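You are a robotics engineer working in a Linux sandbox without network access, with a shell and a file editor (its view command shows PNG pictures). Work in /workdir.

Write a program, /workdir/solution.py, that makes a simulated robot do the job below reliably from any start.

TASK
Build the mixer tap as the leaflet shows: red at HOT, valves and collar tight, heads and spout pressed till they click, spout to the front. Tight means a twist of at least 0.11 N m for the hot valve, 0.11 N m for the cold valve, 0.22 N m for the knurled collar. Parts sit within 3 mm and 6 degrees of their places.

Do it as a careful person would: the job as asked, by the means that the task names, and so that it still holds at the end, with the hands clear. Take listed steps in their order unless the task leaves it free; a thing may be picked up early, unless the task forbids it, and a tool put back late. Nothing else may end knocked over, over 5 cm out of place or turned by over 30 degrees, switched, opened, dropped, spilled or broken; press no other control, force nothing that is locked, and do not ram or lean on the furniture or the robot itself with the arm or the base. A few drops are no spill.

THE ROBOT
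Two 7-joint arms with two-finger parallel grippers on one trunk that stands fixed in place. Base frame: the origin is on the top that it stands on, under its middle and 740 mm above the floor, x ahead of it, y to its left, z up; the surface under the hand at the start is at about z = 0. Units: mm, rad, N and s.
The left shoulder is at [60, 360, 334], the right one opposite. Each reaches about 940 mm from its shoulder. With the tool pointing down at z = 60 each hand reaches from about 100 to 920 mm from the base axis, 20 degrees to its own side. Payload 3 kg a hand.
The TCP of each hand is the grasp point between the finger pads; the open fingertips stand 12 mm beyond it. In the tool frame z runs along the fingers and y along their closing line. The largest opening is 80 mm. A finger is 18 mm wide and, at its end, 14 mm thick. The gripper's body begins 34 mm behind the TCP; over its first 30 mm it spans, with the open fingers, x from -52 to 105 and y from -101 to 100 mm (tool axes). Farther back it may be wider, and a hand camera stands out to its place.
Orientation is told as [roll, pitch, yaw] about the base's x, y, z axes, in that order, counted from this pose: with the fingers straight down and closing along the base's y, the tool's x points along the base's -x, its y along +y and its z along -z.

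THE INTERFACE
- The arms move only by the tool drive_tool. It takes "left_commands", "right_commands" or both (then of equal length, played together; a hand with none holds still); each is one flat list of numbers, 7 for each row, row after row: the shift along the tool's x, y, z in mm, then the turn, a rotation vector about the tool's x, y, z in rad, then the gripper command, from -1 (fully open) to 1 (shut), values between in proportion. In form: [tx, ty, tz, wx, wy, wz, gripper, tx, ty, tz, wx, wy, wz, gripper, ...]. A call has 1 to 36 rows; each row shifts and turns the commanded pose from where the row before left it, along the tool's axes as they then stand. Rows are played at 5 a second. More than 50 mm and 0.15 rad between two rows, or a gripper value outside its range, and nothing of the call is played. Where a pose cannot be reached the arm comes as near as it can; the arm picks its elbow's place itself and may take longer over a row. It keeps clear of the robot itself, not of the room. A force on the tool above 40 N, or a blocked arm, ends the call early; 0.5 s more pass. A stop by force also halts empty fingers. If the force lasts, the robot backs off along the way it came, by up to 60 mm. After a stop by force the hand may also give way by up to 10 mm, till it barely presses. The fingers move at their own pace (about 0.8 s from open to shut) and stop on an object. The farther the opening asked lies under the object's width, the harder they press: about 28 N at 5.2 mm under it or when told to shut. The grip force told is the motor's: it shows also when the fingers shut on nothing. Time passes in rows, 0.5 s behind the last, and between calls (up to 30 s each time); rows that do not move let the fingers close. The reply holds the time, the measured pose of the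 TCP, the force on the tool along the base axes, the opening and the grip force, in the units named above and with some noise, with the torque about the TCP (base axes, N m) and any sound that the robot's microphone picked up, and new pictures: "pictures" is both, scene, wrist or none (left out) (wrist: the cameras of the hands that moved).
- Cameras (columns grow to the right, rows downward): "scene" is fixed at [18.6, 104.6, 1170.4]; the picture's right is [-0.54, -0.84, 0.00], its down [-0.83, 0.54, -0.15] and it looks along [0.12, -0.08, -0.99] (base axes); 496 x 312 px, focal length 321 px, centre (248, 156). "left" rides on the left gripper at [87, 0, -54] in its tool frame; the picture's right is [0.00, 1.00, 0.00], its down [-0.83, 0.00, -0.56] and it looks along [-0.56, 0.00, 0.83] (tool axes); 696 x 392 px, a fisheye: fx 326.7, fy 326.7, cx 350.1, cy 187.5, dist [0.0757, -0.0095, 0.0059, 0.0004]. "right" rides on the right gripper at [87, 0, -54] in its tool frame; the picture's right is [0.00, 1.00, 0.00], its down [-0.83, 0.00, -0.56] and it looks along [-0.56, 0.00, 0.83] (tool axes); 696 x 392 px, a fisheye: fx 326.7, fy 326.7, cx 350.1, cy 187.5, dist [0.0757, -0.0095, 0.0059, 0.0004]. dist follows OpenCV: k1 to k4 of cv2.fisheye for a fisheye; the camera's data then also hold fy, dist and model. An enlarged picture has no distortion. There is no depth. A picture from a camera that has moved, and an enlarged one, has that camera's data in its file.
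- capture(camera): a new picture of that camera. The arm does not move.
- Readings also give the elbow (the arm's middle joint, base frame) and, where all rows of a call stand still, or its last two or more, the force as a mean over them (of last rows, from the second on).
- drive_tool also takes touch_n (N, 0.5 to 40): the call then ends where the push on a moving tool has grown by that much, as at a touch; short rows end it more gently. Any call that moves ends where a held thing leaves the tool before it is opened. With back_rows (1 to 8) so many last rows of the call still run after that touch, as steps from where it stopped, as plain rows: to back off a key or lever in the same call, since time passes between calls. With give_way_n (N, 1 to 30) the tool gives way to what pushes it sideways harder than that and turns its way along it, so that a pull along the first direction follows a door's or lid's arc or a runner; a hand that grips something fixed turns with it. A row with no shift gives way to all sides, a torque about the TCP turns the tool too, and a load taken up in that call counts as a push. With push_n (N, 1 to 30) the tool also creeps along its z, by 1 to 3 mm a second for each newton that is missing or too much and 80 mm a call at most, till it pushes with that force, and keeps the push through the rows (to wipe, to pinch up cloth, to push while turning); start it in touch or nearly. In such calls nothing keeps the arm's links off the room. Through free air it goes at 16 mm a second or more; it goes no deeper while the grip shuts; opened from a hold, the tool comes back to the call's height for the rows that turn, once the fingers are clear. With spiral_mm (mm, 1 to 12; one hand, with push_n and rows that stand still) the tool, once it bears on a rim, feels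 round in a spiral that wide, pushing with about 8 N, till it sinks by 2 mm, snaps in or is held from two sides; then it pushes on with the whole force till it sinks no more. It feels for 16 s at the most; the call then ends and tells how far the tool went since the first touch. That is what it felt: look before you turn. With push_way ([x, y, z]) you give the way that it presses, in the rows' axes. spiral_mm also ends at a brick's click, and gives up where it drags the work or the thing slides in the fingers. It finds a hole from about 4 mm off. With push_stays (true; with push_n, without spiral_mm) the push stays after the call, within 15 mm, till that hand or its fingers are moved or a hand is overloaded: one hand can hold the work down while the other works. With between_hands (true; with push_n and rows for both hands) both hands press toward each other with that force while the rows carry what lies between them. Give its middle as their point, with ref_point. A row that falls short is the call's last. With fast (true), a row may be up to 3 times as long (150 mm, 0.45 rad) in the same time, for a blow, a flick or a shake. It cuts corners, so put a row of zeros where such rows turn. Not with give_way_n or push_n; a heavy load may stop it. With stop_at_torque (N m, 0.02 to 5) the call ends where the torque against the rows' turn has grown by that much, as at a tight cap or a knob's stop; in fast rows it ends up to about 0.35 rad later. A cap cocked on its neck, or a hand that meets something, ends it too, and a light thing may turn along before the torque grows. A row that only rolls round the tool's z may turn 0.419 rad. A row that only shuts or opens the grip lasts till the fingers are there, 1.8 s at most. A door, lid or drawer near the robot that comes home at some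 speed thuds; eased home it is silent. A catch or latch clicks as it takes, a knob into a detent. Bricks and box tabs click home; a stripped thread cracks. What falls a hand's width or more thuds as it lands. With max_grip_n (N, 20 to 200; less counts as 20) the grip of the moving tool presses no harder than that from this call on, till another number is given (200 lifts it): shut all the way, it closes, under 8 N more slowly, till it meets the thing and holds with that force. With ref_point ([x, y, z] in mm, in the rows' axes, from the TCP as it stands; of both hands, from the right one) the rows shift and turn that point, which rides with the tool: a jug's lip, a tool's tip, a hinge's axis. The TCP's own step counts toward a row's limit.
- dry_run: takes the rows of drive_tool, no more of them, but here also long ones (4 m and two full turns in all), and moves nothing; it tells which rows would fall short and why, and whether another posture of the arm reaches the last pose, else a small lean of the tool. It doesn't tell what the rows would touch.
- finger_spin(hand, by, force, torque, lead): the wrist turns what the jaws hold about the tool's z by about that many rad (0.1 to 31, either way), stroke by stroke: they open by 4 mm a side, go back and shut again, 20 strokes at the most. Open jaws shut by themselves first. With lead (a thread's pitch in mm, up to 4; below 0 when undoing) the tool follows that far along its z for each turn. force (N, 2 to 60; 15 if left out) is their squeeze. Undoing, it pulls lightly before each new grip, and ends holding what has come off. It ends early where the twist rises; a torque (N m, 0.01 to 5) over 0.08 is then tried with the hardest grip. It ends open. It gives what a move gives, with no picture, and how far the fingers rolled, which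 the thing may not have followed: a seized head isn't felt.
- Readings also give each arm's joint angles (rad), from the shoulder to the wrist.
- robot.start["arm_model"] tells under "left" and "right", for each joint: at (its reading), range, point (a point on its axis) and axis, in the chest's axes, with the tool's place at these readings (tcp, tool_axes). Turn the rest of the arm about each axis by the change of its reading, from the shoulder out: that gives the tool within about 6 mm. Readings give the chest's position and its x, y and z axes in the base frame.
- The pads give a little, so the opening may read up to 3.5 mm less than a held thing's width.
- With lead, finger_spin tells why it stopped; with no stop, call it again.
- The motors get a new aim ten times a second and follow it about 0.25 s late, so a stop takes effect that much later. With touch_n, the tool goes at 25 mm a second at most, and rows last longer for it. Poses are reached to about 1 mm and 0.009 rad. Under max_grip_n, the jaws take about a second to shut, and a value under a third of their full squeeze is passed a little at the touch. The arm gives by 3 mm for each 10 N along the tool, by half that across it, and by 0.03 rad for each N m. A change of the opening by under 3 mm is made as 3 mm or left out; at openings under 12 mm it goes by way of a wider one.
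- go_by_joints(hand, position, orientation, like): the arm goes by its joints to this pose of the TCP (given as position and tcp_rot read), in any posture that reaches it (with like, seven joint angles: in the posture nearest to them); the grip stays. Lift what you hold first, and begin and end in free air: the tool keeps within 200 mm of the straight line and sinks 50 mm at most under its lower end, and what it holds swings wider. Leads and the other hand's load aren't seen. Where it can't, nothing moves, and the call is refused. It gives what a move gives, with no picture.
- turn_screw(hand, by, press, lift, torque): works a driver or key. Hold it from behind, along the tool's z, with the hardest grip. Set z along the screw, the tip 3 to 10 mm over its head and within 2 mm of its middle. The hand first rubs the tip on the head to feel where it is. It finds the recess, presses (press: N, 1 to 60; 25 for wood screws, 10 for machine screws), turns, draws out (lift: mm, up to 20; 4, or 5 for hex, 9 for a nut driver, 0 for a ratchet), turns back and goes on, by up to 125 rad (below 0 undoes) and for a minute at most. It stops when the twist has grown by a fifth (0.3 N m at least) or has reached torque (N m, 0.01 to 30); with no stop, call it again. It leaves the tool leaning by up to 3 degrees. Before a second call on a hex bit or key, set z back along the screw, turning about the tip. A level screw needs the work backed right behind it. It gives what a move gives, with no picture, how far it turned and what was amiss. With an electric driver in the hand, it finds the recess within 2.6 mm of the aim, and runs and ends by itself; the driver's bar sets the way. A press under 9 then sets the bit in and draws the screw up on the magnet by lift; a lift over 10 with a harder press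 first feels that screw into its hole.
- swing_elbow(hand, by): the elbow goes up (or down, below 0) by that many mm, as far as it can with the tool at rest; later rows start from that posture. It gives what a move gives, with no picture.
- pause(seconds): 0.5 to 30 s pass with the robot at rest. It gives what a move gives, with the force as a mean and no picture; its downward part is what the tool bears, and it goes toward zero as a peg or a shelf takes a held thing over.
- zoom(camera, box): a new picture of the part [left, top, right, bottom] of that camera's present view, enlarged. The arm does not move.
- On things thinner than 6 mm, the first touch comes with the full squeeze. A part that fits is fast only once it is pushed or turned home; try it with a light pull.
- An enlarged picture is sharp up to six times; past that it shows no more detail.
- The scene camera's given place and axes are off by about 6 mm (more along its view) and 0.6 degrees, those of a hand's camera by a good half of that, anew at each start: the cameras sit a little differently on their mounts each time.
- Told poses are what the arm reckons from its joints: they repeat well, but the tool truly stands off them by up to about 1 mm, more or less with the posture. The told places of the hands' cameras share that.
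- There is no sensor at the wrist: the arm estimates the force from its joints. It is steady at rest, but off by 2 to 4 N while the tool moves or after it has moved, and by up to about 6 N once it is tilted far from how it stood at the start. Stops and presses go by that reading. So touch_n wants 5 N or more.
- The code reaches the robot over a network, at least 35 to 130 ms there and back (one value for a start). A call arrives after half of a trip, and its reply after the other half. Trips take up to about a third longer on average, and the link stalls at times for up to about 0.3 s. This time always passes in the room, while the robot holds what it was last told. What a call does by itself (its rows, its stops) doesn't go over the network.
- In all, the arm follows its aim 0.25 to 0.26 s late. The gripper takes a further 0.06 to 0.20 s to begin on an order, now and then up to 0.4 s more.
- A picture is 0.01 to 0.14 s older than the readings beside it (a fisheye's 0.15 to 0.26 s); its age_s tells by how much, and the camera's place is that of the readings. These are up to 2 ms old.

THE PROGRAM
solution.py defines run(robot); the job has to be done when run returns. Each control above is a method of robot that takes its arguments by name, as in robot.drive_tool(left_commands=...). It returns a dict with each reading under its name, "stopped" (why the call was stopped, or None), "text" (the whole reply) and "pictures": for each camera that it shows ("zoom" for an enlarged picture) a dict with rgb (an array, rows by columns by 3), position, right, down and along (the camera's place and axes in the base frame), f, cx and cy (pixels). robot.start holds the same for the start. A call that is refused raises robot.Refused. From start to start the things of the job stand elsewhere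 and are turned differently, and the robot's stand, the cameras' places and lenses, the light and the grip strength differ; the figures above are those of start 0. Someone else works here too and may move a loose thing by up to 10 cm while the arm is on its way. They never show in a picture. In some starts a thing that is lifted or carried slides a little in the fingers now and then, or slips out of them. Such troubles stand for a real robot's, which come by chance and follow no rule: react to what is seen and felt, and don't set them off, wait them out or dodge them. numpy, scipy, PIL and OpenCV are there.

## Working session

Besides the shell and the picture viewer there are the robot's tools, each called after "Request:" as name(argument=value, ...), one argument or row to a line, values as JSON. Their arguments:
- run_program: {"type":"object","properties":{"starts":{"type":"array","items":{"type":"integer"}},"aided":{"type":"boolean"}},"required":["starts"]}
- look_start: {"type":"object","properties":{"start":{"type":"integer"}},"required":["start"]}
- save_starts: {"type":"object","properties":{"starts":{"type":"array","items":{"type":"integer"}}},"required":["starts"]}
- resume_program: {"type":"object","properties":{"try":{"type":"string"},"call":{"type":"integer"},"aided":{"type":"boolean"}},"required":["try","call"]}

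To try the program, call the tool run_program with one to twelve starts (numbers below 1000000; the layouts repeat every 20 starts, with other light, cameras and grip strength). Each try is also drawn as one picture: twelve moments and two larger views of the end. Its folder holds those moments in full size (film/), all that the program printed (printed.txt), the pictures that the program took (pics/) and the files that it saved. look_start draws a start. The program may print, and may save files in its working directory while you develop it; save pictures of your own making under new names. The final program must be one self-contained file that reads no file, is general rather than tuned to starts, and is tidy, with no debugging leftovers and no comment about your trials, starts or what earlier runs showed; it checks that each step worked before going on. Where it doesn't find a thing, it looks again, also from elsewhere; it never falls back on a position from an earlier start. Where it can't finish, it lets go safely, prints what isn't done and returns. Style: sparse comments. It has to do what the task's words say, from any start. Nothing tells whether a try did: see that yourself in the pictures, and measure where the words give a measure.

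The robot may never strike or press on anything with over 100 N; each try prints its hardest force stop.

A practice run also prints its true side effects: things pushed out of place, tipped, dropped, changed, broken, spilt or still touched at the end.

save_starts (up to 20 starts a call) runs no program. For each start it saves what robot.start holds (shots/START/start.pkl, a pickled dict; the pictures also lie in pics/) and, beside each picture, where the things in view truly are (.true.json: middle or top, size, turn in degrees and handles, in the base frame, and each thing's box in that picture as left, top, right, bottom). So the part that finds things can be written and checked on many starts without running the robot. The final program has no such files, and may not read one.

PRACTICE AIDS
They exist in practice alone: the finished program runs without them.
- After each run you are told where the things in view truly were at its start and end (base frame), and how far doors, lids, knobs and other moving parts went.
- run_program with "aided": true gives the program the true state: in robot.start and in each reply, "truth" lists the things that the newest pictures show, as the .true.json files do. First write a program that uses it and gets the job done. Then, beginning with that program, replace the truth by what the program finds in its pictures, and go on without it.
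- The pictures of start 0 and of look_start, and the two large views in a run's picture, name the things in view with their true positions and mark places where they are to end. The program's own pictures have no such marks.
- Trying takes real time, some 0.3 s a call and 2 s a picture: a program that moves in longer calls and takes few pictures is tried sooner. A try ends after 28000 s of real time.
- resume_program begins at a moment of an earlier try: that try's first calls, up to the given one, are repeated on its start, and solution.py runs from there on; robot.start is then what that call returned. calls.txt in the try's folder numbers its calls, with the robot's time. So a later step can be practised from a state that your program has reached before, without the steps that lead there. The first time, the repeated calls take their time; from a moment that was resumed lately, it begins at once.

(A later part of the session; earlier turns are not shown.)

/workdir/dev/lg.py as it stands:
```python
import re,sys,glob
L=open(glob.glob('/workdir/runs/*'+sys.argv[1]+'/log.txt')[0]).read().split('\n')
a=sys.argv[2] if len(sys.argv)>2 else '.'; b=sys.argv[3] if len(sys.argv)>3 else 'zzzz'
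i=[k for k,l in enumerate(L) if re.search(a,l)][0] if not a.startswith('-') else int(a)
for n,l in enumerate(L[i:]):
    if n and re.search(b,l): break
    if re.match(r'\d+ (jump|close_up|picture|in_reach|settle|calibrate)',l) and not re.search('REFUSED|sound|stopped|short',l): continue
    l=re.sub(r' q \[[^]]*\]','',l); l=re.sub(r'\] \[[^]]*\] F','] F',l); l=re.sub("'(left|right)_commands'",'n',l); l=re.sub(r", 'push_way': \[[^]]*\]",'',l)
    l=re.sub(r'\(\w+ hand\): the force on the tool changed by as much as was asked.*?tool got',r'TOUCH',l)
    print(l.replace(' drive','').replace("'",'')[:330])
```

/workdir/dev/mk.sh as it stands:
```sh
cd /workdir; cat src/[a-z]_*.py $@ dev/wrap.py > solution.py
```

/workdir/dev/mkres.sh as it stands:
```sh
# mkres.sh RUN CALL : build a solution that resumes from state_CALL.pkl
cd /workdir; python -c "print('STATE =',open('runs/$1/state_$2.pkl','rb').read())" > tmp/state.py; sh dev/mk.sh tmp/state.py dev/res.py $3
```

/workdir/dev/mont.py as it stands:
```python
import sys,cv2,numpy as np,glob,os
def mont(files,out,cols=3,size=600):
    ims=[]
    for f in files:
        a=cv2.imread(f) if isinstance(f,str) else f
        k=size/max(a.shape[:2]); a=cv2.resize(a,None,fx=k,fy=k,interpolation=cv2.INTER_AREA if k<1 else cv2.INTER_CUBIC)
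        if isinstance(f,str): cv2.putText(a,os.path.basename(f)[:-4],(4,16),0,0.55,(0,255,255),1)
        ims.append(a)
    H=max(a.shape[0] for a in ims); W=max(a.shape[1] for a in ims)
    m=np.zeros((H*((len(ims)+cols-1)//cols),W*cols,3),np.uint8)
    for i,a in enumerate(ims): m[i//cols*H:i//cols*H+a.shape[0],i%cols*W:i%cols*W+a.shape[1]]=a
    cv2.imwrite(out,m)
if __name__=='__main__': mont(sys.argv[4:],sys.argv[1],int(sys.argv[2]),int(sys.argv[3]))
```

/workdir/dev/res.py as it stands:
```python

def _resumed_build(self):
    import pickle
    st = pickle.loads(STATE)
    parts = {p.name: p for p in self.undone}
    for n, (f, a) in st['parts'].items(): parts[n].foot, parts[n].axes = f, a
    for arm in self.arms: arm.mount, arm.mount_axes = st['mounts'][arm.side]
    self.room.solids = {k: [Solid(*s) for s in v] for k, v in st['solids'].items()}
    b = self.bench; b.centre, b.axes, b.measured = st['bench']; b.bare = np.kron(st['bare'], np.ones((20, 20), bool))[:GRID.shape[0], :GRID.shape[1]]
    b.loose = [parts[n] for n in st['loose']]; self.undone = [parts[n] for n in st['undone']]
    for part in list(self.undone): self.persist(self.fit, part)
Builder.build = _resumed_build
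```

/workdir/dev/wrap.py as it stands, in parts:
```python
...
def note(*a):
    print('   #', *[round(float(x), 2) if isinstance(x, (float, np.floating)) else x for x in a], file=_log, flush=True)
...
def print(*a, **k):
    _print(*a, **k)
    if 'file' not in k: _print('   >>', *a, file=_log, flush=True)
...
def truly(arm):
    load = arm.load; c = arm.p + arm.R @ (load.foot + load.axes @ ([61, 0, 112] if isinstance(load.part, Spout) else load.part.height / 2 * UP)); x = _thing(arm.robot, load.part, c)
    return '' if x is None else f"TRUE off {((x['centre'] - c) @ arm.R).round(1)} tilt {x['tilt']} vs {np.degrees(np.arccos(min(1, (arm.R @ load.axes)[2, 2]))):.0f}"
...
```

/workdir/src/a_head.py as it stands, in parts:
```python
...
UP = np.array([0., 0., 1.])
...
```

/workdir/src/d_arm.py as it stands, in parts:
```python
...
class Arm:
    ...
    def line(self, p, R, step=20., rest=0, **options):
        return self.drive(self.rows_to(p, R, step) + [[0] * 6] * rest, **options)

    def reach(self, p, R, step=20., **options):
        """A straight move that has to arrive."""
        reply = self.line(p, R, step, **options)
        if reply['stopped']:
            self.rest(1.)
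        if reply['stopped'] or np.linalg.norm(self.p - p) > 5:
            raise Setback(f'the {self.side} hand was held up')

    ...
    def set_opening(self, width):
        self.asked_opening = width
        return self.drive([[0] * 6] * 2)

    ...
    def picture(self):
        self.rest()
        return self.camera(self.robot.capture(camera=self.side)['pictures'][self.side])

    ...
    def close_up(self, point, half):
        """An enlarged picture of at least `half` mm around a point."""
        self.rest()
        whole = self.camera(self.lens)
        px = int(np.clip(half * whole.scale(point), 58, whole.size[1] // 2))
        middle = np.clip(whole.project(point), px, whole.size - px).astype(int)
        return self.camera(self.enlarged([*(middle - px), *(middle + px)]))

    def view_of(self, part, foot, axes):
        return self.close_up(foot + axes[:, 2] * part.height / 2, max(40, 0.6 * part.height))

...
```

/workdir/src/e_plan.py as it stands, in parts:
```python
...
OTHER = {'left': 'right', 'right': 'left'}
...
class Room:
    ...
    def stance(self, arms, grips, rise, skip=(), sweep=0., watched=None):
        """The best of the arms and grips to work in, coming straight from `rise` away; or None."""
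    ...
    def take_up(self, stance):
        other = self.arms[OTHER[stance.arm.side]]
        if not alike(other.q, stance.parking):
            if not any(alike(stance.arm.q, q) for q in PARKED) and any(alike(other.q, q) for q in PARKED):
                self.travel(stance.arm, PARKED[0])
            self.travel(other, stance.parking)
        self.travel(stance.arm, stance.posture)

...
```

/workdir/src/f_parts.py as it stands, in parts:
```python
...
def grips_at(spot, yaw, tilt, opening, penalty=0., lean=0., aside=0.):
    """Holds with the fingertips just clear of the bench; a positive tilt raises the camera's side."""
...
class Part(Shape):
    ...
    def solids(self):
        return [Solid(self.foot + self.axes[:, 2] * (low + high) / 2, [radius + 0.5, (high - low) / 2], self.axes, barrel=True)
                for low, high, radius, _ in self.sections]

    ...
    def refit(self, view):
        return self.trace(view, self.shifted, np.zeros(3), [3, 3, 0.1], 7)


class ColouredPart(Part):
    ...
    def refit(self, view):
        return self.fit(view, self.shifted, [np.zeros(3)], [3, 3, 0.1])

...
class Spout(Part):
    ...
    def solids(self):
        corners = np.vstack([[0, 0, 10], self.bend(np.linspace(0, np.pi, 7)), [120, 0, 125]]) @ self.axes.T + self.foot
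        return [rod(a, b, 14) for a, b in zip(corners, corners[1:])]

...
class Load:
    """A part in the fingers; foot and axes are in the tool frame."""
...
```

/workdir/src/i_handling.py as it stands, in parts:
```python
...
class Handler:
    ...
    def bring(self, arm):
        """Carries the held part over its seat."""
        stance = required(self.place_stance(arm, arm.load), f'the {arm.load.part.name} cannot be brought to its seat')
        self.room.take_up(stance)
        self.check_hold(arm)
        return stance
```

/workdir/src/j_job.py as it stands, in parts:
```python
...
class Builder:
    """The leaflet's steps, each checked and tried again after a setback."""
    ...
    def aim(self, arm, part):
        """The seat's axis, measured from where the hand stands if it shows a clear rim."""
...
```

```bash
cd /workdir && cat src/g_survey.py dev/lib.py dev/show.py dev/fake.py dev/t_hold.py; ls runs
```

```text
# ---------------------------------------------------------------- the bench from above

CELL = 2.
GRID = np.stack(np.meshgrid(np.arange(-70, 700, CELL), np.arange(-900, 900, CELL), [0.], indexing='ij'), -1)[:, :, 0]
DECK_TOP, PLATE_TOP, RACK_TOP, BLOCK_TOP = 58., 81., 18., 35.


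def without_hand(view):
    rays = view.ray(np.stack(np.meshgrid(*map(np.arange, view.size)), -1)) @ view.axes @ MOUNT_AXES.T
    for *centre, radius in hand_balls(80):
        view.rgb[rays @ unit(centre - MOUNT) > np.cos((radius + 4) / np.linalg.norm(centre - MOUNT))] = np.nan
    return view


def from_above(view, image, z):
    """An image as a map of the level z, NaN where the picture ends."""
    uv = view.project(GRID + z * UP).astype(np.float32)
    return cv2.remap(image, uv[..., 0], uv[..., 1], cv2.INTER_LINEAR, borderValue=np.nan)


def greyness(view):
    """About 0 on the bench's wood, 1 on grey things and -1 on orange ones."""
    tint = view.tint('blue')
    return np.clip((tint - np.nanpercentile(tint, 25)) / 0.35, -1, 1)


def agreed(views, layer, z, rank=0):
    """The map of what the views agree on: the lowest value, or the next lowest, at each spot."""
    maps = np.sort([from_above(view, layer(view), z) for view in views], 0)
    return np.nan_to_num(maps[rank])


def best_place(layers, angles, allowed=True):
    """Where and how turned a pattern of boxes (weight, u, v, half u, half v) fits its maps best."""
    reach = max(np.hypot(abs(b[1]) + b[3], abs(b[2]) + b[4]) for _, boxes in layers for b in boxes) // CELL + 1
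    offsets = CELL * np.stack(np.mgrid[-reach:reach + 1, -reach:reach + 1], -1)
    best = -np.inf, None, None
    for angle in angles:
        local = offsets @ turn(2, angle)[:2, :2]
        score = 0
        for image, boxes in layers:
            cover = [np.clip((box[3:] - abs(local - box[1:3])) / CELL + 0.5, 0, 1).prod(-1) for box in boxes]
            score = score + cv2.filter2D(image, -1, np.float32(sum(box[0] * c / c.sum() for box, c in zip(boxes, cover))))
        score = np.where(allowed, score, -np.inf)
        cell = np.unravel_index(score.argmax(), score.shape)
        if score[cell] > best[0]:
            best = float(score[cell]), GRID[cell], angle
    return best


def find_tap(views):
    """The deck's middle and its turn; its own y axis runs from COLD to HOT."""
    def label(colour):
        return agreed(views, lambda v: blur(np.clip(3 * v.tint(colour) - 0.8, 0, 1), 1.), DECK_TOP, 1)

    rim = [(0.25, u, v, du, dv) for s in (1, -1) for u, v, du, dv in ((58 * s, 0, 7, 160), (0, 150 * s, 10, 65))]
    around = [(-0.25, u, v, du, dv) for s in (1, -1) for u, v, du, dv in ((72 * s, 0, 7, 160), (0, 170 * s, 10, 65))]
    layers = [(label('red'), [(1, -49, 90, 10, 25)]), (label('blue'), [(1, -49, -90, 10, 25)]),
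              (agreed(views, greyness, DECK_TOP, 1), rim + around)]
    _, _, angle = best_place(layers, ROUND)
    return best_place(layers, angle + np.radians(np.arange(-4, 4.1)))


def find_leaflet(views, tap):
    """The middle and the turn of the leaflet's lower edge."""
    boxes = [(1, 12, 0, 12, 205), (-0.8, -12, 0, 12, 205), (-0.1, 12, 235, 12, 20), (-0.1, 12, -235, 12, 20)]
    behind = abs(GRID[..., 0] - tap[0] - 240) < 150
    return best_place([(agreed(views, greyness, 0), boxes)], np.radians(np.arange(-40, 41, 1.5)), behind)


def find_holder(views, half, top, allowed):
    """An orange wooden holder with a steel bracket at either end."""
    u, v = half
    wood = [(1, 0, 0, u, v)] + [(-0.25, *box) for s in (1, -1) for box in ((s * (u + 8), 0, 6, v), (0, s * (v + 8), u, 6))]
    brackets = [(weight, x, s * (v + 10), dx, 8) for s in (1, -1) for weight, x, dx in ((0.3, 0, 10), (-0.15, 20, 7), (-0.15, -20, 7))]
    layers = [(agreed(views, lambda view: np.maximum(-greyness(view), 0), top, 1), wood),
              (np.maximum(-agreed(views, lambda view: -greyness(view), 3, 1), 0), brackets)]
    return best_place(layers, ROUND[:24], allowed)


def find_outlet(views, stem):
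    """The way that the spout's grey bend points from its stem."""
    angles = np.radians(np.arange(360))
    bends = stem + Spout.bend(np.linspace(1, 2.2, 12)) @ turn(2, -angles)
    seen = np.array([np.where(v.shows(v.project(bends)), sample(blur(greyness(v), 2), v.project(bends))[..., 0], np.nan) for v in views])
    score = np.nan_to_num(seen).mean((0, 2))
    weights = np.maximum(score - 0.5 * score.max() - 0.5 * np.median(score), 0) * (abs(wrap(angles - angles[score.argmax()])) < 0.3)
    return float(np.angle(weights @ np.exp(1j * angles)))


def peaks(image, least, count):
    cells = np.argwhere((image > least) & (image >= cv2.dilate(image, np.ones((17, 17)))))
    return [tuple(cell) for cell in sorted(cells, key=lambda cell: -image[tuple(cell)])[:count]]


def likely_spots(view, allowed):
    """Spots worth a closer look, as (colour, point): patches of red or blue, and light rings around a dark middle."""
    allowed = allowed & (blur(np.float32(from_above(view, greyness(view), 25) < 0.45), 14) > 0.33)
    spots = []
    for colour in ('red', 'blue'):
        patch = blur(np.nan_to_num(from_above(view, np.clip(3 * view.tint(colour) - 0.9, 0, 1), 25)), 5)
        spots += [(colour, GRID[cell] + 25 * UP) for cell in peaks(patch * allowed, 0.05, 5)]
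    light = from_above(view, view.tint('white'), 30)
    score = 0
    for radius, sigma in ((10.5, 1.2), (14, 2.)):
        ring = np.sort([cv2.warpAffine(light, np.column_stack([np.eye(2), radius / CELL * heading(a)[:2]]), light.shape[::-1])
                        for a in ROUND[::4]], 0)[3]
        score = np.maximum(score, np.nan_to_num(ring - blur(light, sigma)))
    return spots + [(None, GRID[cell] + 30 * UP) for cell in peaks(score * allowed, 0.25, 10)]
import pickle,glob,json,os,sys
from mont import mont
for f in sorted(glob.glob('/workdir/src/[a-z]_*.py')): exec(compile(open(f).read(),f,'exec'))
np.set_printoptions(precision=2,suppress=True,linewidth=170)
def asview(d):
    v=View.__new__(View); v.__dict__.update(d); v.rgb=v.rgb.astype(np.float32); return v
def ortho(v,P0,ex,ey,hx,hy,res,grid=5,gamma=1):
    xs=np.arange(-hx,hx,res); ys=np.arange(hy,-hy,-res)
    P=np.array(P0)+xs[None,:,None]*np.array(ex)+ys[:,None,None]*np.array(ey)
    uv=v.project(P).astype(np.float32)
    im=(255*(cv2.remap(v.rgb,uv[...,0],uv[...,1],cv2.INTER_LINEAR)[...,::-1]/255)**gamma).astype(np.uint8)
    if grid:
        o=im.copy()
        for g in range(-int(hx//grid)*grid,int(hx),grid):
            u=int((g+hx)/res); cv2.line(o,(u,0),(u,im.shape[0]),(255,0,0),1); cv2.putText(im,str(g),(u+2,12),0,0.35,(0,0,255),1)
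        for g in range(-int(hy//grid)*grid,int(hy),grid):
            w=int((hy-g)/res); cv2.line(o,(0,w),(im.shape[1],w),(255,0,0),1); cv2.putText(im,str(g),(2,w-2),0,0.35,(0,0,255),1)
        im=cv2.addWeighted(im,0.75,o,0.25,0)
    return im
def survey_data(i):
    out,zooms,truth=pickle.load(open(f'/workdir/data/s{i}.pkl','rb'))
    return [asview(v) for v in out],[asview(v) for v in zooms],truth
def overlay(v,p,foot,axes,half=40,size=320):
    c=foot+axes[:,2]*p.height/2; k=size/2/half/v.scale(c)
    M=np.column_stack([k*np.eye(2),size/2-k*v.project(c)])
    im=cv2.warpAffine(v.rgb[...,::-1].astype(np.uint8),M,(size,size))
    rs=[(z,r) for z,r,_ in p.rings] or [(z,s[2]) for s in p.sections for z in s[:2]]
    for z,r in rs:
        uv=v.project(foot+(r*heading(ROUND)+z*UP)@axes.T)*k+M[:,2]
        for u in uv: cv2.circle(im,tuple(np.int32(u*16)),8,(0,255,0),-1,cv2.LINE_AA,4)
    return im
def run_views(name):
    vs=pickle.load(open(f'/workdir/runs/{name}/views.pkl','rb'))
    for d in vs: d['rgb']=cv2.imdecode(d['rgb'],1)[...,::-1]
    return [asview(d) for d in vs]
def tag(v):
    im=np.ascontiguousarray(np.nan_to_num(v.rgb[...,::-1]).astype(np.uint8)); cv2.putText(im,f'{v.call} {v.who[v.who[0]=="view_of"]}',(8,34),0,1.1,(0,255,255),2); return im
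def marked(v,part,foot,axes,k=1,col=(0,255,0),im=None):
    im=cv2.resize(np.nan_to_num(v.rgb[...,::-1]).astype(np.uint8),None,fx=k,fy=k) if im is None else im
    P=part.marks((v.position-foot)@axes)[0]
    for u in (v.project(foot+P@axes.T)+.5)*k-.5: cv2.circle(im,tuple(np.int32(u*16)),16,col,-1,cv2.LINE_AA,4)
    return im
def part_named(n):
    K={'valve':Valve,'shroud':Shroud,'head':Head,'bush':Bush,'collar':Collar,'spout':Spout}[n.split()[-1]]
    return K(n,0,{'hot':'red','cold':'blue'}[n.split()[0]] if K in (Valve,Head) else None)
from lib import *
name,a,b=sys.argv[1],int(sys.argv[2]),int(sys.argv[3])
vs=[v for v in run_views(name) if a<=v.call<=b]
mont([tag(v) for v in vs],'/workdir/tmp/a.png',int(sys.argv[4]) if len(sys.argv)>4 else 5,int(sys.argv[5]) if len(sys.argv)>5 else 330)
from lib import *
class FakeRobot:
    Refused=RuntimeError
    def __init__(s,i): s.start=pickle.load(open(f'/workdir/shots/{i}/start.pkl','rb'))
def world(i):
    robot=FakeRobot(i); rd=dict(robot.start); arms={s:Arm(robot,s,rd) for s in OTHER}
    for s in OTHER: rd[s+'_joint angles']=PARKED[0]
    room=Room(arms); V,Z,T=survey_data(i)
    T0=json.load(open(f'/workdir/shots/{i}/pics/000_scene.true.json'))['things']
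    lf=[x for x in T0 if x['name']=='leaflet'][0]; la=np.radians(lf['yaw']+90); le=at_height(lf['centre'],0)-96.5*heading(la)
    sp=[x for x in T if 'swan' in x['name']][0]['centre']; tap=np.array([sp[0]-42,sp[1]+250,0.])
    parts=[Valve('hot valve',HOT,'red'),Valve('cold valve',COLD,'blue'),Shroud('shroud 1',HOT),Shroud('shroud 2',COLD),Head('hot tap head',HOT,'red'),Head('cold tap head',COLD,'blue'),Bush('spout bush',0),Collar('knurled collar',0),Spout('spout',0)]
    b=Bench(room,parts); b.set_fittings((tap,0.),(tap+[40,290,0],0.),(tap+[103,-250,0],0.),(le,la))
    sh=[x for x in T if x['name']=='valve shroud']
    for p in parts[:-1]:
        x=sh.pop() if isinstance(p,Shroud) else [x for x in T if x['name']==p.name][0]
        if x['tilt']>45:
            fits=[p.identify(v,v.project(np.array(x['centre']))) for v in Z if v.thing['name']==p.name]
            _,f,a=max(fits,key=lambda f:f[0]); b.note(p,at_height(x['centre'],11.3)-29*a[:,2],a)
        else: b.note(p,at_height(x['centre'],x['foot_top_z'][0]),np.eye(3))
    b.note(parts[-1],tap+[103,-250,3],turn(2,np.pi))
    return room,b,parts
from lib import *
word=sys.argv[1]; ims=[]
for run in sys.argv[2:]:
    for v in run_views(run):
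        if 'look' in v.who and v.load and word in v.load[0]:
            part=part_named(v.load[0]); L=Load.__new__(Load); L.part=part; _,L.foot,L.axes=v.load
            class A: p=v.tool_p; R=v.tool_R; view_of=lambda *a: v
            s,f,a=L.look(A)
            print(run,v.call,part.name,round(float(s),2),f-L.foot,Rotation.from_matrix(a@L.axes.T).as_rotvec()*57.3)
            ims.append(marked(v,part,A.p+A.R@f,A.R@a))
mont(ims[:12],'/workdir/tmp/a.png',6,280)
002_start12
003_start18
004_start1
004_start18
004_start8
004_start9
005_start17
006_start17
007_start17
008_start17
009_start18
009_start2
010_start0
011_start0
012_start0
012_start1
013_start0
013_start1
013_start2
013_start3
013_start4
013_start5
013_start6
013_start7
013_start8
013_start9
014_start10
014_start11
014_start12
014_start13
014_start14
014_start15
014_start16
014_start17
014_start18
014_start19
015_start17
016_start17
017_start17
018_start17
019_start17
020_start17
021_start17
021_start2
021_start4
```

```bash
cd /workdir && ls runs/021_start17 | head -30; python dev/lg.py 021_start17 '===== spout' 'find_again|look_down' | head -40; cat shots/17/pics/*scene*.true.json | python -c "
import json,sys
d=json.load(sys.stdin)
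d=d['things'] if isinstance(d,dict) else d
for x in d: print(x)"
```

```text
calls.txt
film
film.png
log.txt
pics
printed.txt
solution.py
state_1120.pkl
state_224.pkl
state_316.pkl
state_374.pkl
state_403.pkl
state_434.pkl
state_469.pkl
state_506.pkl
state_547.pkl
state_690.pkl
state_695.pkl
state_91.pkl
views
views.pkl
   # ===== spout -0.24
691 set_opening<take<fetch r  1137.4 [224.7, 50.9, 184.9] F [0.0, -1.3, 1.3] Tz -0.17 w 44.0
   # look spout 0.05 [ 330.49 -201.87    3.  ] [ 2.49 -1.87  0.  ] [-1.   -0.05 -0.03] [-0.04  0.02  1.  ]
   # SETBACK the spout is not where it was
{'name': 'valve shroud', 'centre': [321.0, -5.0, 22.0], 'size': [41.0, 39.0, 43.0], 'yaw': -171.0, 'tilt': 0, 'foot_top_z': [0.0, 43.0], 'box': [205, 150, 215, 160]}
{'name': 'valve shroud', 'centre': [320.0, 128.0, 22.0], 'size': [41.0, 39.0, 43.0], 'yaw': 175.0, 'tilt': 0, 'foot_top_z': [0.0, 43.0], 'box': [177, 168, 188, 179]}
{'name': 'spout bush', 'centre': [8.0, 195.0, 13.0], 'size': [31.0, 31.0, 25.0], 'yaw': 42.0, 'tilt': 0, 'foot_top_z': [0.0, 25.0], 'box': [214, 241, 223, 252]}
{'name': 'hot valve', 'centre': [265.0, 368.0, 33.0], 'size': [25.0, 22.0, 58.0], 'yaw': -90.0, 'tilt': 0, 'foot_top_z': [4.0, 62.0]}
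{'name': 'hot tap head', 'centre': [267.0, -295.0, 16.0], 'size': [42.0, 42.0, 32.0], 'yaw': -71.0, 'tilt': 0, 'foot_top_z': [0.0, 33.0], 'box': [270, 123, 277, 134]}
{'name': 'cold valve', 'centre': [265.0, 313.0, 33.0], 'size': [25.0, 22.0, 58.0], 'yaw': -90.0, 'tilt': 0, 'foot_top_z': [4.0, 62.0]}
{'name': 'cold tap head', 'centre': [92.0, -167.0, 16.0], 'size': [42.0, 42.0, 32.0], 'yaw': -67.0, 'tilt': 0, 'foot_top_z': [0.0, 33.0], 'box': [273, 164, 282, 175]}
{'name': 'knurled collar', 'centre': [163.0, -175.0, 10.0], 'size': [44.0, 41.0, 20.0], 'yaw': -90.0, 'tilt': 0, 'foot_top_z': [0.0, 20.0], 'box': [262, 154, 273, 165]}
{'name': 'swan neck spout', 'centre': [267.0, -200.0, 115.0], 'size': [28.0, 146.0, 225.0], 'yaw': -90.0, 'tilt': 2, 'foot_top_z': [-1.0, 230.0], 'box': [242, 100, 270, 134]}
{'name': 'leaflet', 'centre': [534.0, -19.0, 133.0], 'size': [420.0, 193.0, 265.0], 'yaw': -79.0, 'tilt': 0, 'foot_top_z': [0.0, 265.0], 'box': [133, 47, 231, 169]}
{'name': 'thread tape reel', 'centre': [690.0, -460.0, 8.0], 'size': [54.0, 54.0, 16.0], 'yaw': -90.0, 'tilt': 0, 'foot_top_z': [0.0, 16.0], 'box': [233, 62, 244, 71]}
```

```bash
cd /workdir/dev && python show.py 021_start17 686 697 2 700
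```

```text
(no output)
```

View /workdir/tmp/a.png

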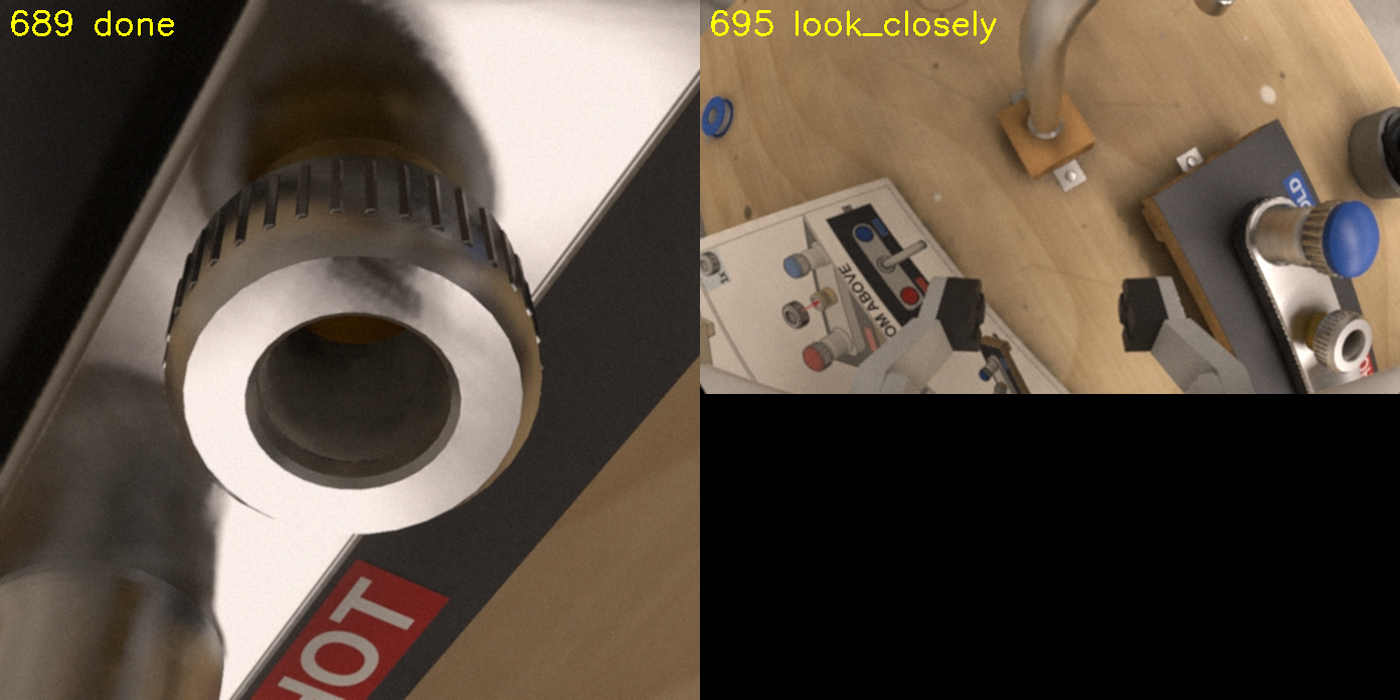

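```bash
cd /workdir && python dev/lg.py 021_start4 'felt' | head -60 | cut -c1-260; echo; python dev/lg.py 021_start2 '===== collar' | head -30 | cut -c1-330
```

```text
   # felt cold valve 90.3
102 set_opening<tighten l  127.3 [274.7, 10.5, 183.2] F [-0.2, 0.8, -2.7] Tz 0.03 w 33.9
103 line<reach<descend l  128.1 [275.0, 10.1, 189.4] F [-0.1, 1.0, -2.8] Tz -0.1 w 33.9
105 line<descend<tighten l {n: 14, touch_n: 10} 131.6 [274.7, 10.1, 124.7] F [-0.4, 0.9, 0.0] Tz 0.05 w 33.9
106 line<reach<tighten l  133.3 [274.7, 10.1, 124.7] F [0.5, 1.0, -0.6] Tz -0.02 w 33.9
107 set_opening<tighten l  134.6 [274.9, 9.7, 124.6] F [1.6, -1.0, -0.8] Tz -0.03 w 20.8
108 tighten l {n: 10, stop_at_torque: 0.4} 137.2 [274.9, 9.9, 124.3] F [-0.1, 0.9, -1.0] Tz -0.02 w 20.8
109 set_opening<tighten l  138.4 [274.9, 9.9, 124.2] F [-0.1, 1.1, -1.0] Tz 0.0 w 33.9
110 line<reach<tighten l  140.9 [275.3, 9.9, 124.0] F [-0.4, 0.2, -0.5] Tz 0.07 w 33.9
111 set_opening<tighten l  142.1 [275.5, 9.6, 124.0] F [0.7, -1.2, -0.1] Tz 0.09 w 20.8
112 tighten l {n: 10, stop_at_torque: 0.4} 144.8 [275.4, 9.5, 123.7] F [3.4, -2.0, -1.9] Tz -0.04 w 20.8
113 set_opening<tighten l  146.4 [275.4, 9.5, 123.7] F [-0.6, 1.8, -1.9] Tz -0.03 w 33.9
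114 line<reach<tighten l  148.9 [274.4, 11.4, 124.7] F [0.2, 0.0, -1.8] Tz 0.16 w 33.9
115 set_opening<tighten l  150.1 [275.0, 9.8, 125.2] F [0.3, -3.1, -1.0] Tz 0.04 w 20.8
116 tighten l {n: 10, stop_at_torque: 0.4} 152.7 [275.1, 10.1, 124.9] F [0.8, -4.1, -1.8] Tz 0.01 w 20.8
117 set_opening<tighten l  154.3 [275.1, 10.1, 124.9] F [0.4, 1.8, -2.4] Tz 0.0 w 33.9
118 line<reach<tighten l  156.7 [274.3, 11.6, 122.6] F [0.1, 1.3, -2.2] Tz 0.0 w 33.9
119 set_opening<tighten l  157.9 [275.2, 9.7, 123.3] F [1.5, -4.1, -1.4] Tz -0.08 w 20.8
120 tighten l {n: 10, stop_at_torque: 0.4} 161.3 [275.3, 9.8, 123.0] F [0.5, -3.7, -1.1] Tz -0.09 w 20.8
121 set_opening<tighten l  162.9 [275.3, 9.7, 123.0] F [-0.5, 0.7, -1.2] Tz -0.09 w 33.9
122 line<reach<tighten l  165.3 [274.0, 11.6, 122.7] F [0.1, 0.3, -3.1] Tz 0.15 w 33.9
123 set_opening<tighten l  166.7 [274.9, 9.5, 123.5] F [0.3, -3.2, -2.2] Tz 0.09 w 20.8
124 tighten l {n: 10, stop_at_torque: 0.4} 169.3 [275.0, 9.9, 123.2] F [4.6, -5.9, -2.4] Tz 0.02 w 20.8
125 set_opening<tighten l  171.0 [275.0, 9.9, 123.2] F [0.9, -0.2, -2.4] Tz 0.02 w 33.9
126 line<reach<tighten l  173.4 [274.1, 11.6, 121.6] F [-0.6, 0.9, -0.9] Tz -0.06 w 33.9
127 set_opening<tighten l  174.6 [274.8, 9.6, 122.5] F [1.3, -5.4, -1.6] Tz -0.02 w 20.8
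128 tighten l {n: 10, stop_at_torque: 0.4} 177.2 [274.9, 10.0, 122.2] F [2.7, -3.5, -0.8] Tz 0.02 w 20.8
129 set_opening<tighten l  178.8 [274.9, 10.0, 122.1] F [-0.7, 1.5, -0.7] Tz 0.04 w 33.9
130 line<reach<tighten l  181.2 [274.3, 11.4, 121.8] F [-0.7, 2.1, -1.1] Tz 0.1 w 33.9
131 set_opening<tighten l  182.7 [275.0, 9.7, 122.6] F [0.4, -3.6, -1.3] Tz 0.04 w 20.8
132 tighten l {n: 10, stop_at_torque: 0.4} 185.3 [275.1, 10.1, 122.3] F [3.4, -3.0, -0.1] Tz 0.0 w 20.8
133 set_opening<tighten l  186.9 [275.0, 10.1, 122.3] F [0.4, 1.7, -0.3] Tz 0.0 w 33.9
134 line<reach<tighten l  189.3 [274.0, 11.8, 121.9] F [0.3, 0.5, -2.4] Tz 0.01 w 33.9
135 set_opening<tighten l  190.7 [274.9, 9.6, 122.4] F [2.1, -5.1, -2.2] Tz 0.04 w 20.8
136 tighten l {n: 10, stop_at_torque: 0.4} 193.3 [275.1, 10.1, 122.1] F [5.1, -5.6, -1.0] Tz 0.08 w 20.8
137 set_opening<tighten l  195.0 [275.1, 10.0, 122.0] F [1.1, 1.5, -1.0] Tz 0.06 w 33.9
138 line<reach<tighten l  197.4 [274.0, 11.7, 122.1] F [0.5, 0.8, -0.8] Tz 0.0 w 33.9
139 set_opening<tighten l  198.8 [274.7, 9.8, 122.5] F [1.8, -4.5, -2.4] Tz -0.04 w 20.8
140 tighten l {n: 10, stop_at_torque: 0.4} 201.4 [274.9, 10.2, 122.2] F [1.7, -5.5, -1.2] Tz 0.09 w 20.8
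141 set_opening<tighten l  203.1 [274.9, 10.3, 122.1] F [-0.8, 1.0, -1.2] Tz 0.08 w 33.9
142 line<reach<tighten l  205.5 [273.5, 11.9, 120.9] F [-0.3, 0.6, -1.1] Tz 0.07 w 33.9
143 set_opening<tighten l  206.7 [274.2, 9.8, 121.8] F [0.3, -6.0, -2.2] Tz 0.06 w 20.8
144 tighten l {n: 10, stop_at_torque: 0.4} 209.3 [274.6, 10.6, 121.5] F [-1.7, -3.3, 0.7] Tz -0.03 w 20.8
145 set_opening<tighten l  210.9 [274.5, 10.7, 121.4] F [-0.3, 0.2, -1.6] Tz -0.02 w 33.9
146 line<reach<tighten l  213.3 [275.2, 11.6, 120.5] F [0.2, -0.9, -1.9] Tz -0.12 w 33.9
147 set_opening<tighten l  214.7 [275.5, 10.0, 121.4] F [2.0, -5.4, -3.0] Tz 0.03 w 20.8
148 tighten l {n: 10, stop_at_torque: 0.4} 217.4 [275.5, 9.7, 121.1] F [2.9, -4.3, -1.5] Tz 0.07 w 20.8
149 set_opening<tighten l  219.0 [275.4, 9.7, 121.1] F [-0.5, 1.1, -1.4] Tz 0.06 w 33.9
150 line<reach<tighten l  221.5 [273.7, 11.8, 120.1] F [-0.2, 1.0, -2.4] Tz -0.11 w 33.9
151 set_opening<tighten l  222.9 [274.3, 9.5, 120.6] F [0.8, -6.6, -2.3] Tz 0.01 w 20.8
152 tighten l {n: 10, stop_at_torque: 0.4} 225.6 [274.7, 10.5, 120.2] F [2.3, -7.0, -0.6] Tz -0.06 w 20.8
153 set_opening<tighten l  227.2 [274.7, 10.5, 120.2] F [0.8, 0.2, -0.6] Tz -0.05 w 33.9
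154 line<reach<tighten l  229.6 [274.1, 12.1, 119.9] F [1.2, 0.1, -1.4] Tz 0.03 w 33.9
155 set_opening<tighten l  231.0 [274.9, 9.6, 120.6] F [1.9, -4.6, -2.0] Tz -0.02 w 20.8
156 tighten l {n: 10, stop_at_torque: 0.4} 233.6 [275.1, 10.0, 120.3] F [4.3, -4.9, 0.1] Tz 0.05 w 20.8
157 set_opening<tighten l  235.3 [275.0, 10.0, 120.3] F [0.7, 0.8, 0.0] Tz 0.05 w 33.9
158 line<reach<tighten l  237.7 [274.0, 11.8, 120.0] F [0.6, 0.8, -1.2] Tz 0.07 w 33.9
159 set_opening<tighten l  239.1 [274.5, 9.6, 120.8] F [2.1, -4.9, -1.7] Tz 0.1 w 20.8
160 tighten l {n: 10, stop_at_torque: 0.4} 241.7 [274.7, 10.2, 120.4] F [2.9, -7.9, -1.8] Tz -0.01 w 20.8
161 set_opening<tighten l  243.3 [274.7, 10.2, 120.3] F [1.3, -0.5, -1.7] Tz -0.01 w 33.9

   # ===== collar -1.0
577 set_opening<take<fetch l  816.0 [275.0, 0.3, 184.3] F [0.1, 1.3, -0.3] Tz -0.28 w 56.9
584 jump<travel<take_up go_by l  REFUSED it found no way there; nothing moved [ 1.51  0.51 -0.05  2.06  0.05  0.57 -0.68]
586 jump<travel<take_up go_by l  REFUSED it found no way there; nothing moved [ 1.51  0.51 -0.05  2.06  0.05  0.57 -0.68]
587 jump<travel<take_up go_by l  REFUSED it found no way there; nothing moved [ 1.51  0.51 -0.05  2.06  0.05  0.57 -0.68]
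588 jump<travel<take_up go_by l  REFUSED it found no way there; nothing moved [ 1.51  0.51 -0.05  2.06  0.05  0.57 -0.68]
   # SETBACK no free way for the left arm
   # ===== collar -1.0
589 set_opening<take<fetch l  837.4 [127.0, -218.1, 121.6] F [0.4, 2.0, -0.8] Tz 0.07 w 56.9
590 jump<travel<take_up go_by l  REFUSED it found no way there; nothing moved [ 1.51  0.51 -0.05  2.06  0.05  0.57 -0.68]
591 jump<travel<take_up go_by l  REFUSED it found no way there; nothing moved [ 1.51  0.51 -0.05  2.06  0.05  0.57 -0.68]
592 jump<travel<take_up go_by l  REFUSED it found no way there; nothing moved [ 1.51  0.51 -0.05  2.06  0.05  0.57 -0.68]
593 jump<travel<take_up go_by l  REFUSED it found no way there; nothing moved [ 1.51  0.51 -0.05  2.06  0.05  0.57 -0.68]
   # SETBACK no free way for the left arm
   # ===== collar -1.0
594 set_opening<take<fetch l  839.7 [127.0, -218.1, 121.6] F [0.5, 1.9, -0.9] Tz 0.06 w 56.9
595 jump<travel<take_up go_by l  REFUSED it found no way there; nothing moved [ 1.51  0.51 -0.05  2.06  0.05  0.57 -0.68]
596 jump<travel<take_up go_by l  REFUSED it found no way there; nothing moved [ 1.51  0.51 -0.05  2.06  0.05  0.57 -0.68]
597 jump<travel<take_up go_by l  REFUSED it found no way there; nothing moved [ 1.51  0.51 -0.05  2.06  0.05  0.57 -0.68]
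598 jump<travel<take_up go_by l  REFUSED it found no way there; nothing moved [ 1.51  0.51 -0.05  2.06  0.05  0.57 -0.68]
   # SETBACK no free way for the left arm
   >> Stopped: no free way for the left arm. Not fitted: collar, spout.
   # cpu 55.71
Traceback (most recent call last):
  File "/workdir/dev/lg.py", line 10, in <module>
    print(l.replace(' drive','').replace("'",'')[:330])
    ~~~~~^^^^^^^^^^^^^^^^^^^^^^^^^^^^^^^^^^^^^^^^^^^^^^
BrokenPipeError: [Errno 32] Broken pipe
```

```bash
cd /workdir && cat > tmp/exp.py <<'EOF'

def _exp_fit(self, part):
    plan = self.hands.plan(part); st = plan.pick; arm = st.arm
    note('plan', plan.merit, st.p, st.R[:, 2], st.hover)
    arm.set_opening(80)
    for spot, yaw, tilt in (([328, -420, 260], np.pi / 2, -0.6), ([328, -420, 200], np.pi / 2, -0.7), ([300, -330, 420], np.pi / 2, 0)):
        s = self.room.stance([arm], grips_at(np.array(spot, float), yaw, tilt, 80), 0 * UP)
        if s:
            self.room.take_up(s); arm.picture(); arm.close_up(part.foot + 40 * UP, 30); arm.close_up(part.foot + [-60, 0, 160], 90)
    arm.set_opening(st.opening)
    self.room.take_up(st)
    arm.picture(); arm.close_up(part.foot + 35 * UP, 50)
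    note(part.refit(arm.view_of(part, part.foot, part.axes)))
    arm.reach((st.hover + st.p) / 2, st.R); arm.picture(); arm.close_up(part.foot + 35 * UP, 50)
    arm.line(st.p, st.R, step=5, touch_n=10); arm.picture(); arm.close_up(part.foot + 35 * UP, 50)
    arm.set_opening(0); arm.picture(); arm.close_up(part.foot + 35 * UP, 50)
    arm.load = Load(part, arm.p, arm.R); del self.room.solids[part.name]
    arm.reach(arm.p + 60 * UP, arm.R, step=6); arm.picture(); note(truly(arm)); arm.close_up(arm.p + arm.R @ arm.load.foot + 20 * UP, 40)
    st = self.hands.bring(arm); arm.picture(); note(truly(arm)); arm.close_up(arm.p + arm.R @ arm.load.foot + 20 * UP, 40)
    self.aim(arm, part)
    raise SystemExit
Builder.fit = _exp_fit
EOF
sh dev/mkres.sh 021_start17 690 tmp/exp.py; sed -n 686,692p runs/021_start17/calls.txt | cut -c1-200
```

```text
686 1133.4 s drive_tool
687 1134.5 s pause
688 1134.6 s zoom
689 1135.9 s drive_tool
690 1137.4 s drive_tool
691 1139.5 s go_by_joints
692 1141.8 s go_by_joints
```

Request:
resume_program(
  try="021_start17",
  call=690,
  aided=true,
)

```text
start 17: the program crashed; ended at 1143 s after 0 calls; force stops 0; side effects: none; picture: runs/022_start17/film.png
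truly, at the start (base frame, mm): valve shroud middle [321.0, -5.0, 22.0], turned -171.0 degrees; valve shroud middle [320.0, 128.0, 22.0], turned 175.0 degrees; spout bush middle [8.0, 195.0, 13.0], turned 42.0 degrees; hot valve middle [265.0, 368.0, 33.0], turned -90.0 degrees; hot tap head middle [267.0, -295.0, 16.0], turned -71.0 degrees; cold valve middle [265.0, 313.0, 33.0], turned -90.0 degrees; cold tap head middle [92.0, -167.0, 16.0], turned -67.0 degrees; knurled collar middle [163.0, -175.0, 10.0], turned -90.0 degrees; swan neck spout middle [267.0, -200.0, 115.0], turned -90.0 degrees; leaflet middle [534.0, -19.0, 133.0], turned -79.0 degrees; thread tape reel middle [690.0, -460.0, 8.0], turned -90.0 degrees
truly, at the end (base frame, mm): valve shroud middle [225.0, -39.0, 104.0], turned 173.0 degrees; valve shroud middle [225.0, 140.0, 104.0], turned 160.0 degrees; spout bush middle [225.0, 50.0, 103.0], turned 25.0 degrees; hot valve middle [225.0, 140.0, 113.0], turned -135.0 degrees; hot tap head middle [225.0, 140.0, 143.0], turned -87.0 degrees; cold valve middle [225.0, -40.0, 113.0], turned -99.0 degrees; cold tap head middle [225.0, -40.0, 143.0], turned -115.0 degrees; knurled collar middle [225.0, 50.0, 109.0], turned -58.0 degrees; swan neck spout middle [267.0, -200.0, 115.0], turned -90.0 degrees; leaflet middle [534.0, -19.0, 133.0], turned -79.0 degrees
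Traceback (most recent call last):
  File "solution.py", line 1589, in run
    try: _run(spy)
         ~~~~^^^^^
  File "solution.py", line 1485, in run
    builder = Builder(robot)
  File "solution.py", line 1356, in __init__
    self.room = Room({side: Arm(robot, side, readings) for side in OTHER})
                            ~~~^^^^^^^^^^^^^^^^^^^^^^^
  File "solution.py", line 344, in __init__
    self.lens = robot.start['pictures'][side]
                ~~~~~~~~~~~~~~~~~~~~~~~^^^^^^
KeyError: 'left'
```

```bash
cd /workdir && cat >> dev/res.py <<'EOF'
_init = Builder.__init__
def _resumed_init(self, robot):
    robot.start['pictures'] = {s: robot.robot.capture(camera=s)['pictures'][s] for s in OTHER}; robot.n += 2
    _init(self, robot)
Builder.__init__ = _resumed_init
EOF
sed -i 's/raise SystemExit/raise Setback("end")/' tmp/exp.py
cat >> tmp/exp.py <<'EOF'
Builder.persist = lambda self, step, part: step(part)
Builder.finish = lambda self: None
EOF
sh dev/mkres.sh 021_start17 690 tmp/exp.py
```

```text
(no output)
```

Request:
resume_program(
  try="021_start17",
  call=690,
  aided=true,
)

```text
start 17: the program ran to its end; ended at 1206 s after 66 calls; force stops 0; side effects: mx spout is still touched; picture: runs/023_start17/film.png
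truly, at the start (base frame, mm): valve shroud middle [321.0, -5.0, 22.0], turned -171.0 degrees; valve shroud middle [320.0, 128.0, 22.0], turned 175.0 degrees; spout bush middle [8.0, 195.0, 13.0], turned 42.0 degrees; hot valve middle [265.0, 368.0, 33.0], turned -90.0 degrees; hot tap head middle [267.0, -295.0, 16.0], turned -71.0 degrees; cold valve middle [265.0, 313.0, 33.0], turned -90.0 degrees; cold tap head middle [92.0, -167.0, 16.0], turned -67.0 degrees; knurled collar middle [163.0, -175.0, 10.0], turned -90.0 degrees; swan neck spout middle [267.0, -200.0, 115.0], turned -90.0 degrees; leaflet middle [534.0, -19.0, 133.0], turned -79.0 degrees; thread tape reel middle [690.0, -460.0, 8.0], turned -90.0 degrees
truly, at the end (base frame, mm): valve shroud middle [225.0, -39.0, 104.0], turned 173.0 degrees; valve shroud middle [225.0, 140.0, 104.0], turned 160.0 degrees; spout bush middle [225.0, 50.0, 103.0], turned 25.0 degrees; hot tap head middle [225.0, 140.0, 143.0], turned -87.0 degrees; cold tap head middle [225.0, -40.0, 143.0], turned -115.0 degrees; knurled collar middle [225.0, 50.0, 109.0], turned -58.0 degrees; swan neck spout middle [168.0, 51.0, 279.0], turned -90.0 degrees; leaflet middle [534.0, -19.0, 133.0], turned -79.0 degrees
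Stopped: end. Not fitted: spout.
```

```bash
cd /workdir && python dev/lg.py 023_start17 | cut -c1-260; cd dev; python show.py 023_start17 0 1000 5 400
```

```text
   # plan -0.24 [ 322.75 -200.02  152.91] [-0.29 -0.56 -0.78] [ 372.35 -104.85  199.44]
3 set_opening<_exp_fit<<lambda> r  1144.9 [224.9, 51.1, 184.5] F [-0.2, -0.6, 0.3] Tz -0.09 w 80.1
28 set_opening<_exp_fit<<lambda> r  1170.4 [299.9, -330.3, 420.0] F [-2.3, -0.7, 0.2] Tz -0.12 w 44.0
   # (np.float32(0.54347825), array([ 330.79, -201.74,    3.  ]), array([[-1.  , -0.02, -0.05],
       [ 0.02, -1.  ,  0.01],
       [-0.05,  0.01,  1.  ]]))
37 line<reach<_exp_fit r  1179.9 [347.3, -152.3, 175.9] F [-0.5, 0.0, 1.2] Tz -0.25 w 44.0
42 line<_exp_fit<<lambda> r {n: 12, touch_n: 10} 1185.4 [322.5, -199.5, 153.7] F [-0.4, 0.4, 1.0] Tz -0.02 w 44.0
47 set_opening<_exp_fit<<lambda> r  1189.3 [324.1, -199.5, 153.6] F [3.2, 1.0, 1.5] Tz 0.05 w 22.3
52 line<reach<_exp_fit r  1194.4 [323.0, -200.2, 213.7] F [-1.6, -1.4, -1.6] Tz -0.11 w 22.4
   # TRUE off [-2.9 -2.8 -1.9] tilt 2 vs 2
   # hold 0.59 [-3.58 -1.08 -0.37] -0.45 TRUE off [-2.3 -2.6 -1.8] tilt 0 vs 0
   # TRUE off [-2.3 -2.6 -1.8] tilt 0 vs 0
   # aim 0.57 [225.1   50.12   0.  ] [0.19 0.26 0.  ]
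   >> Stopped: end. Not fitted: spout.
   # cpu 1.63
```

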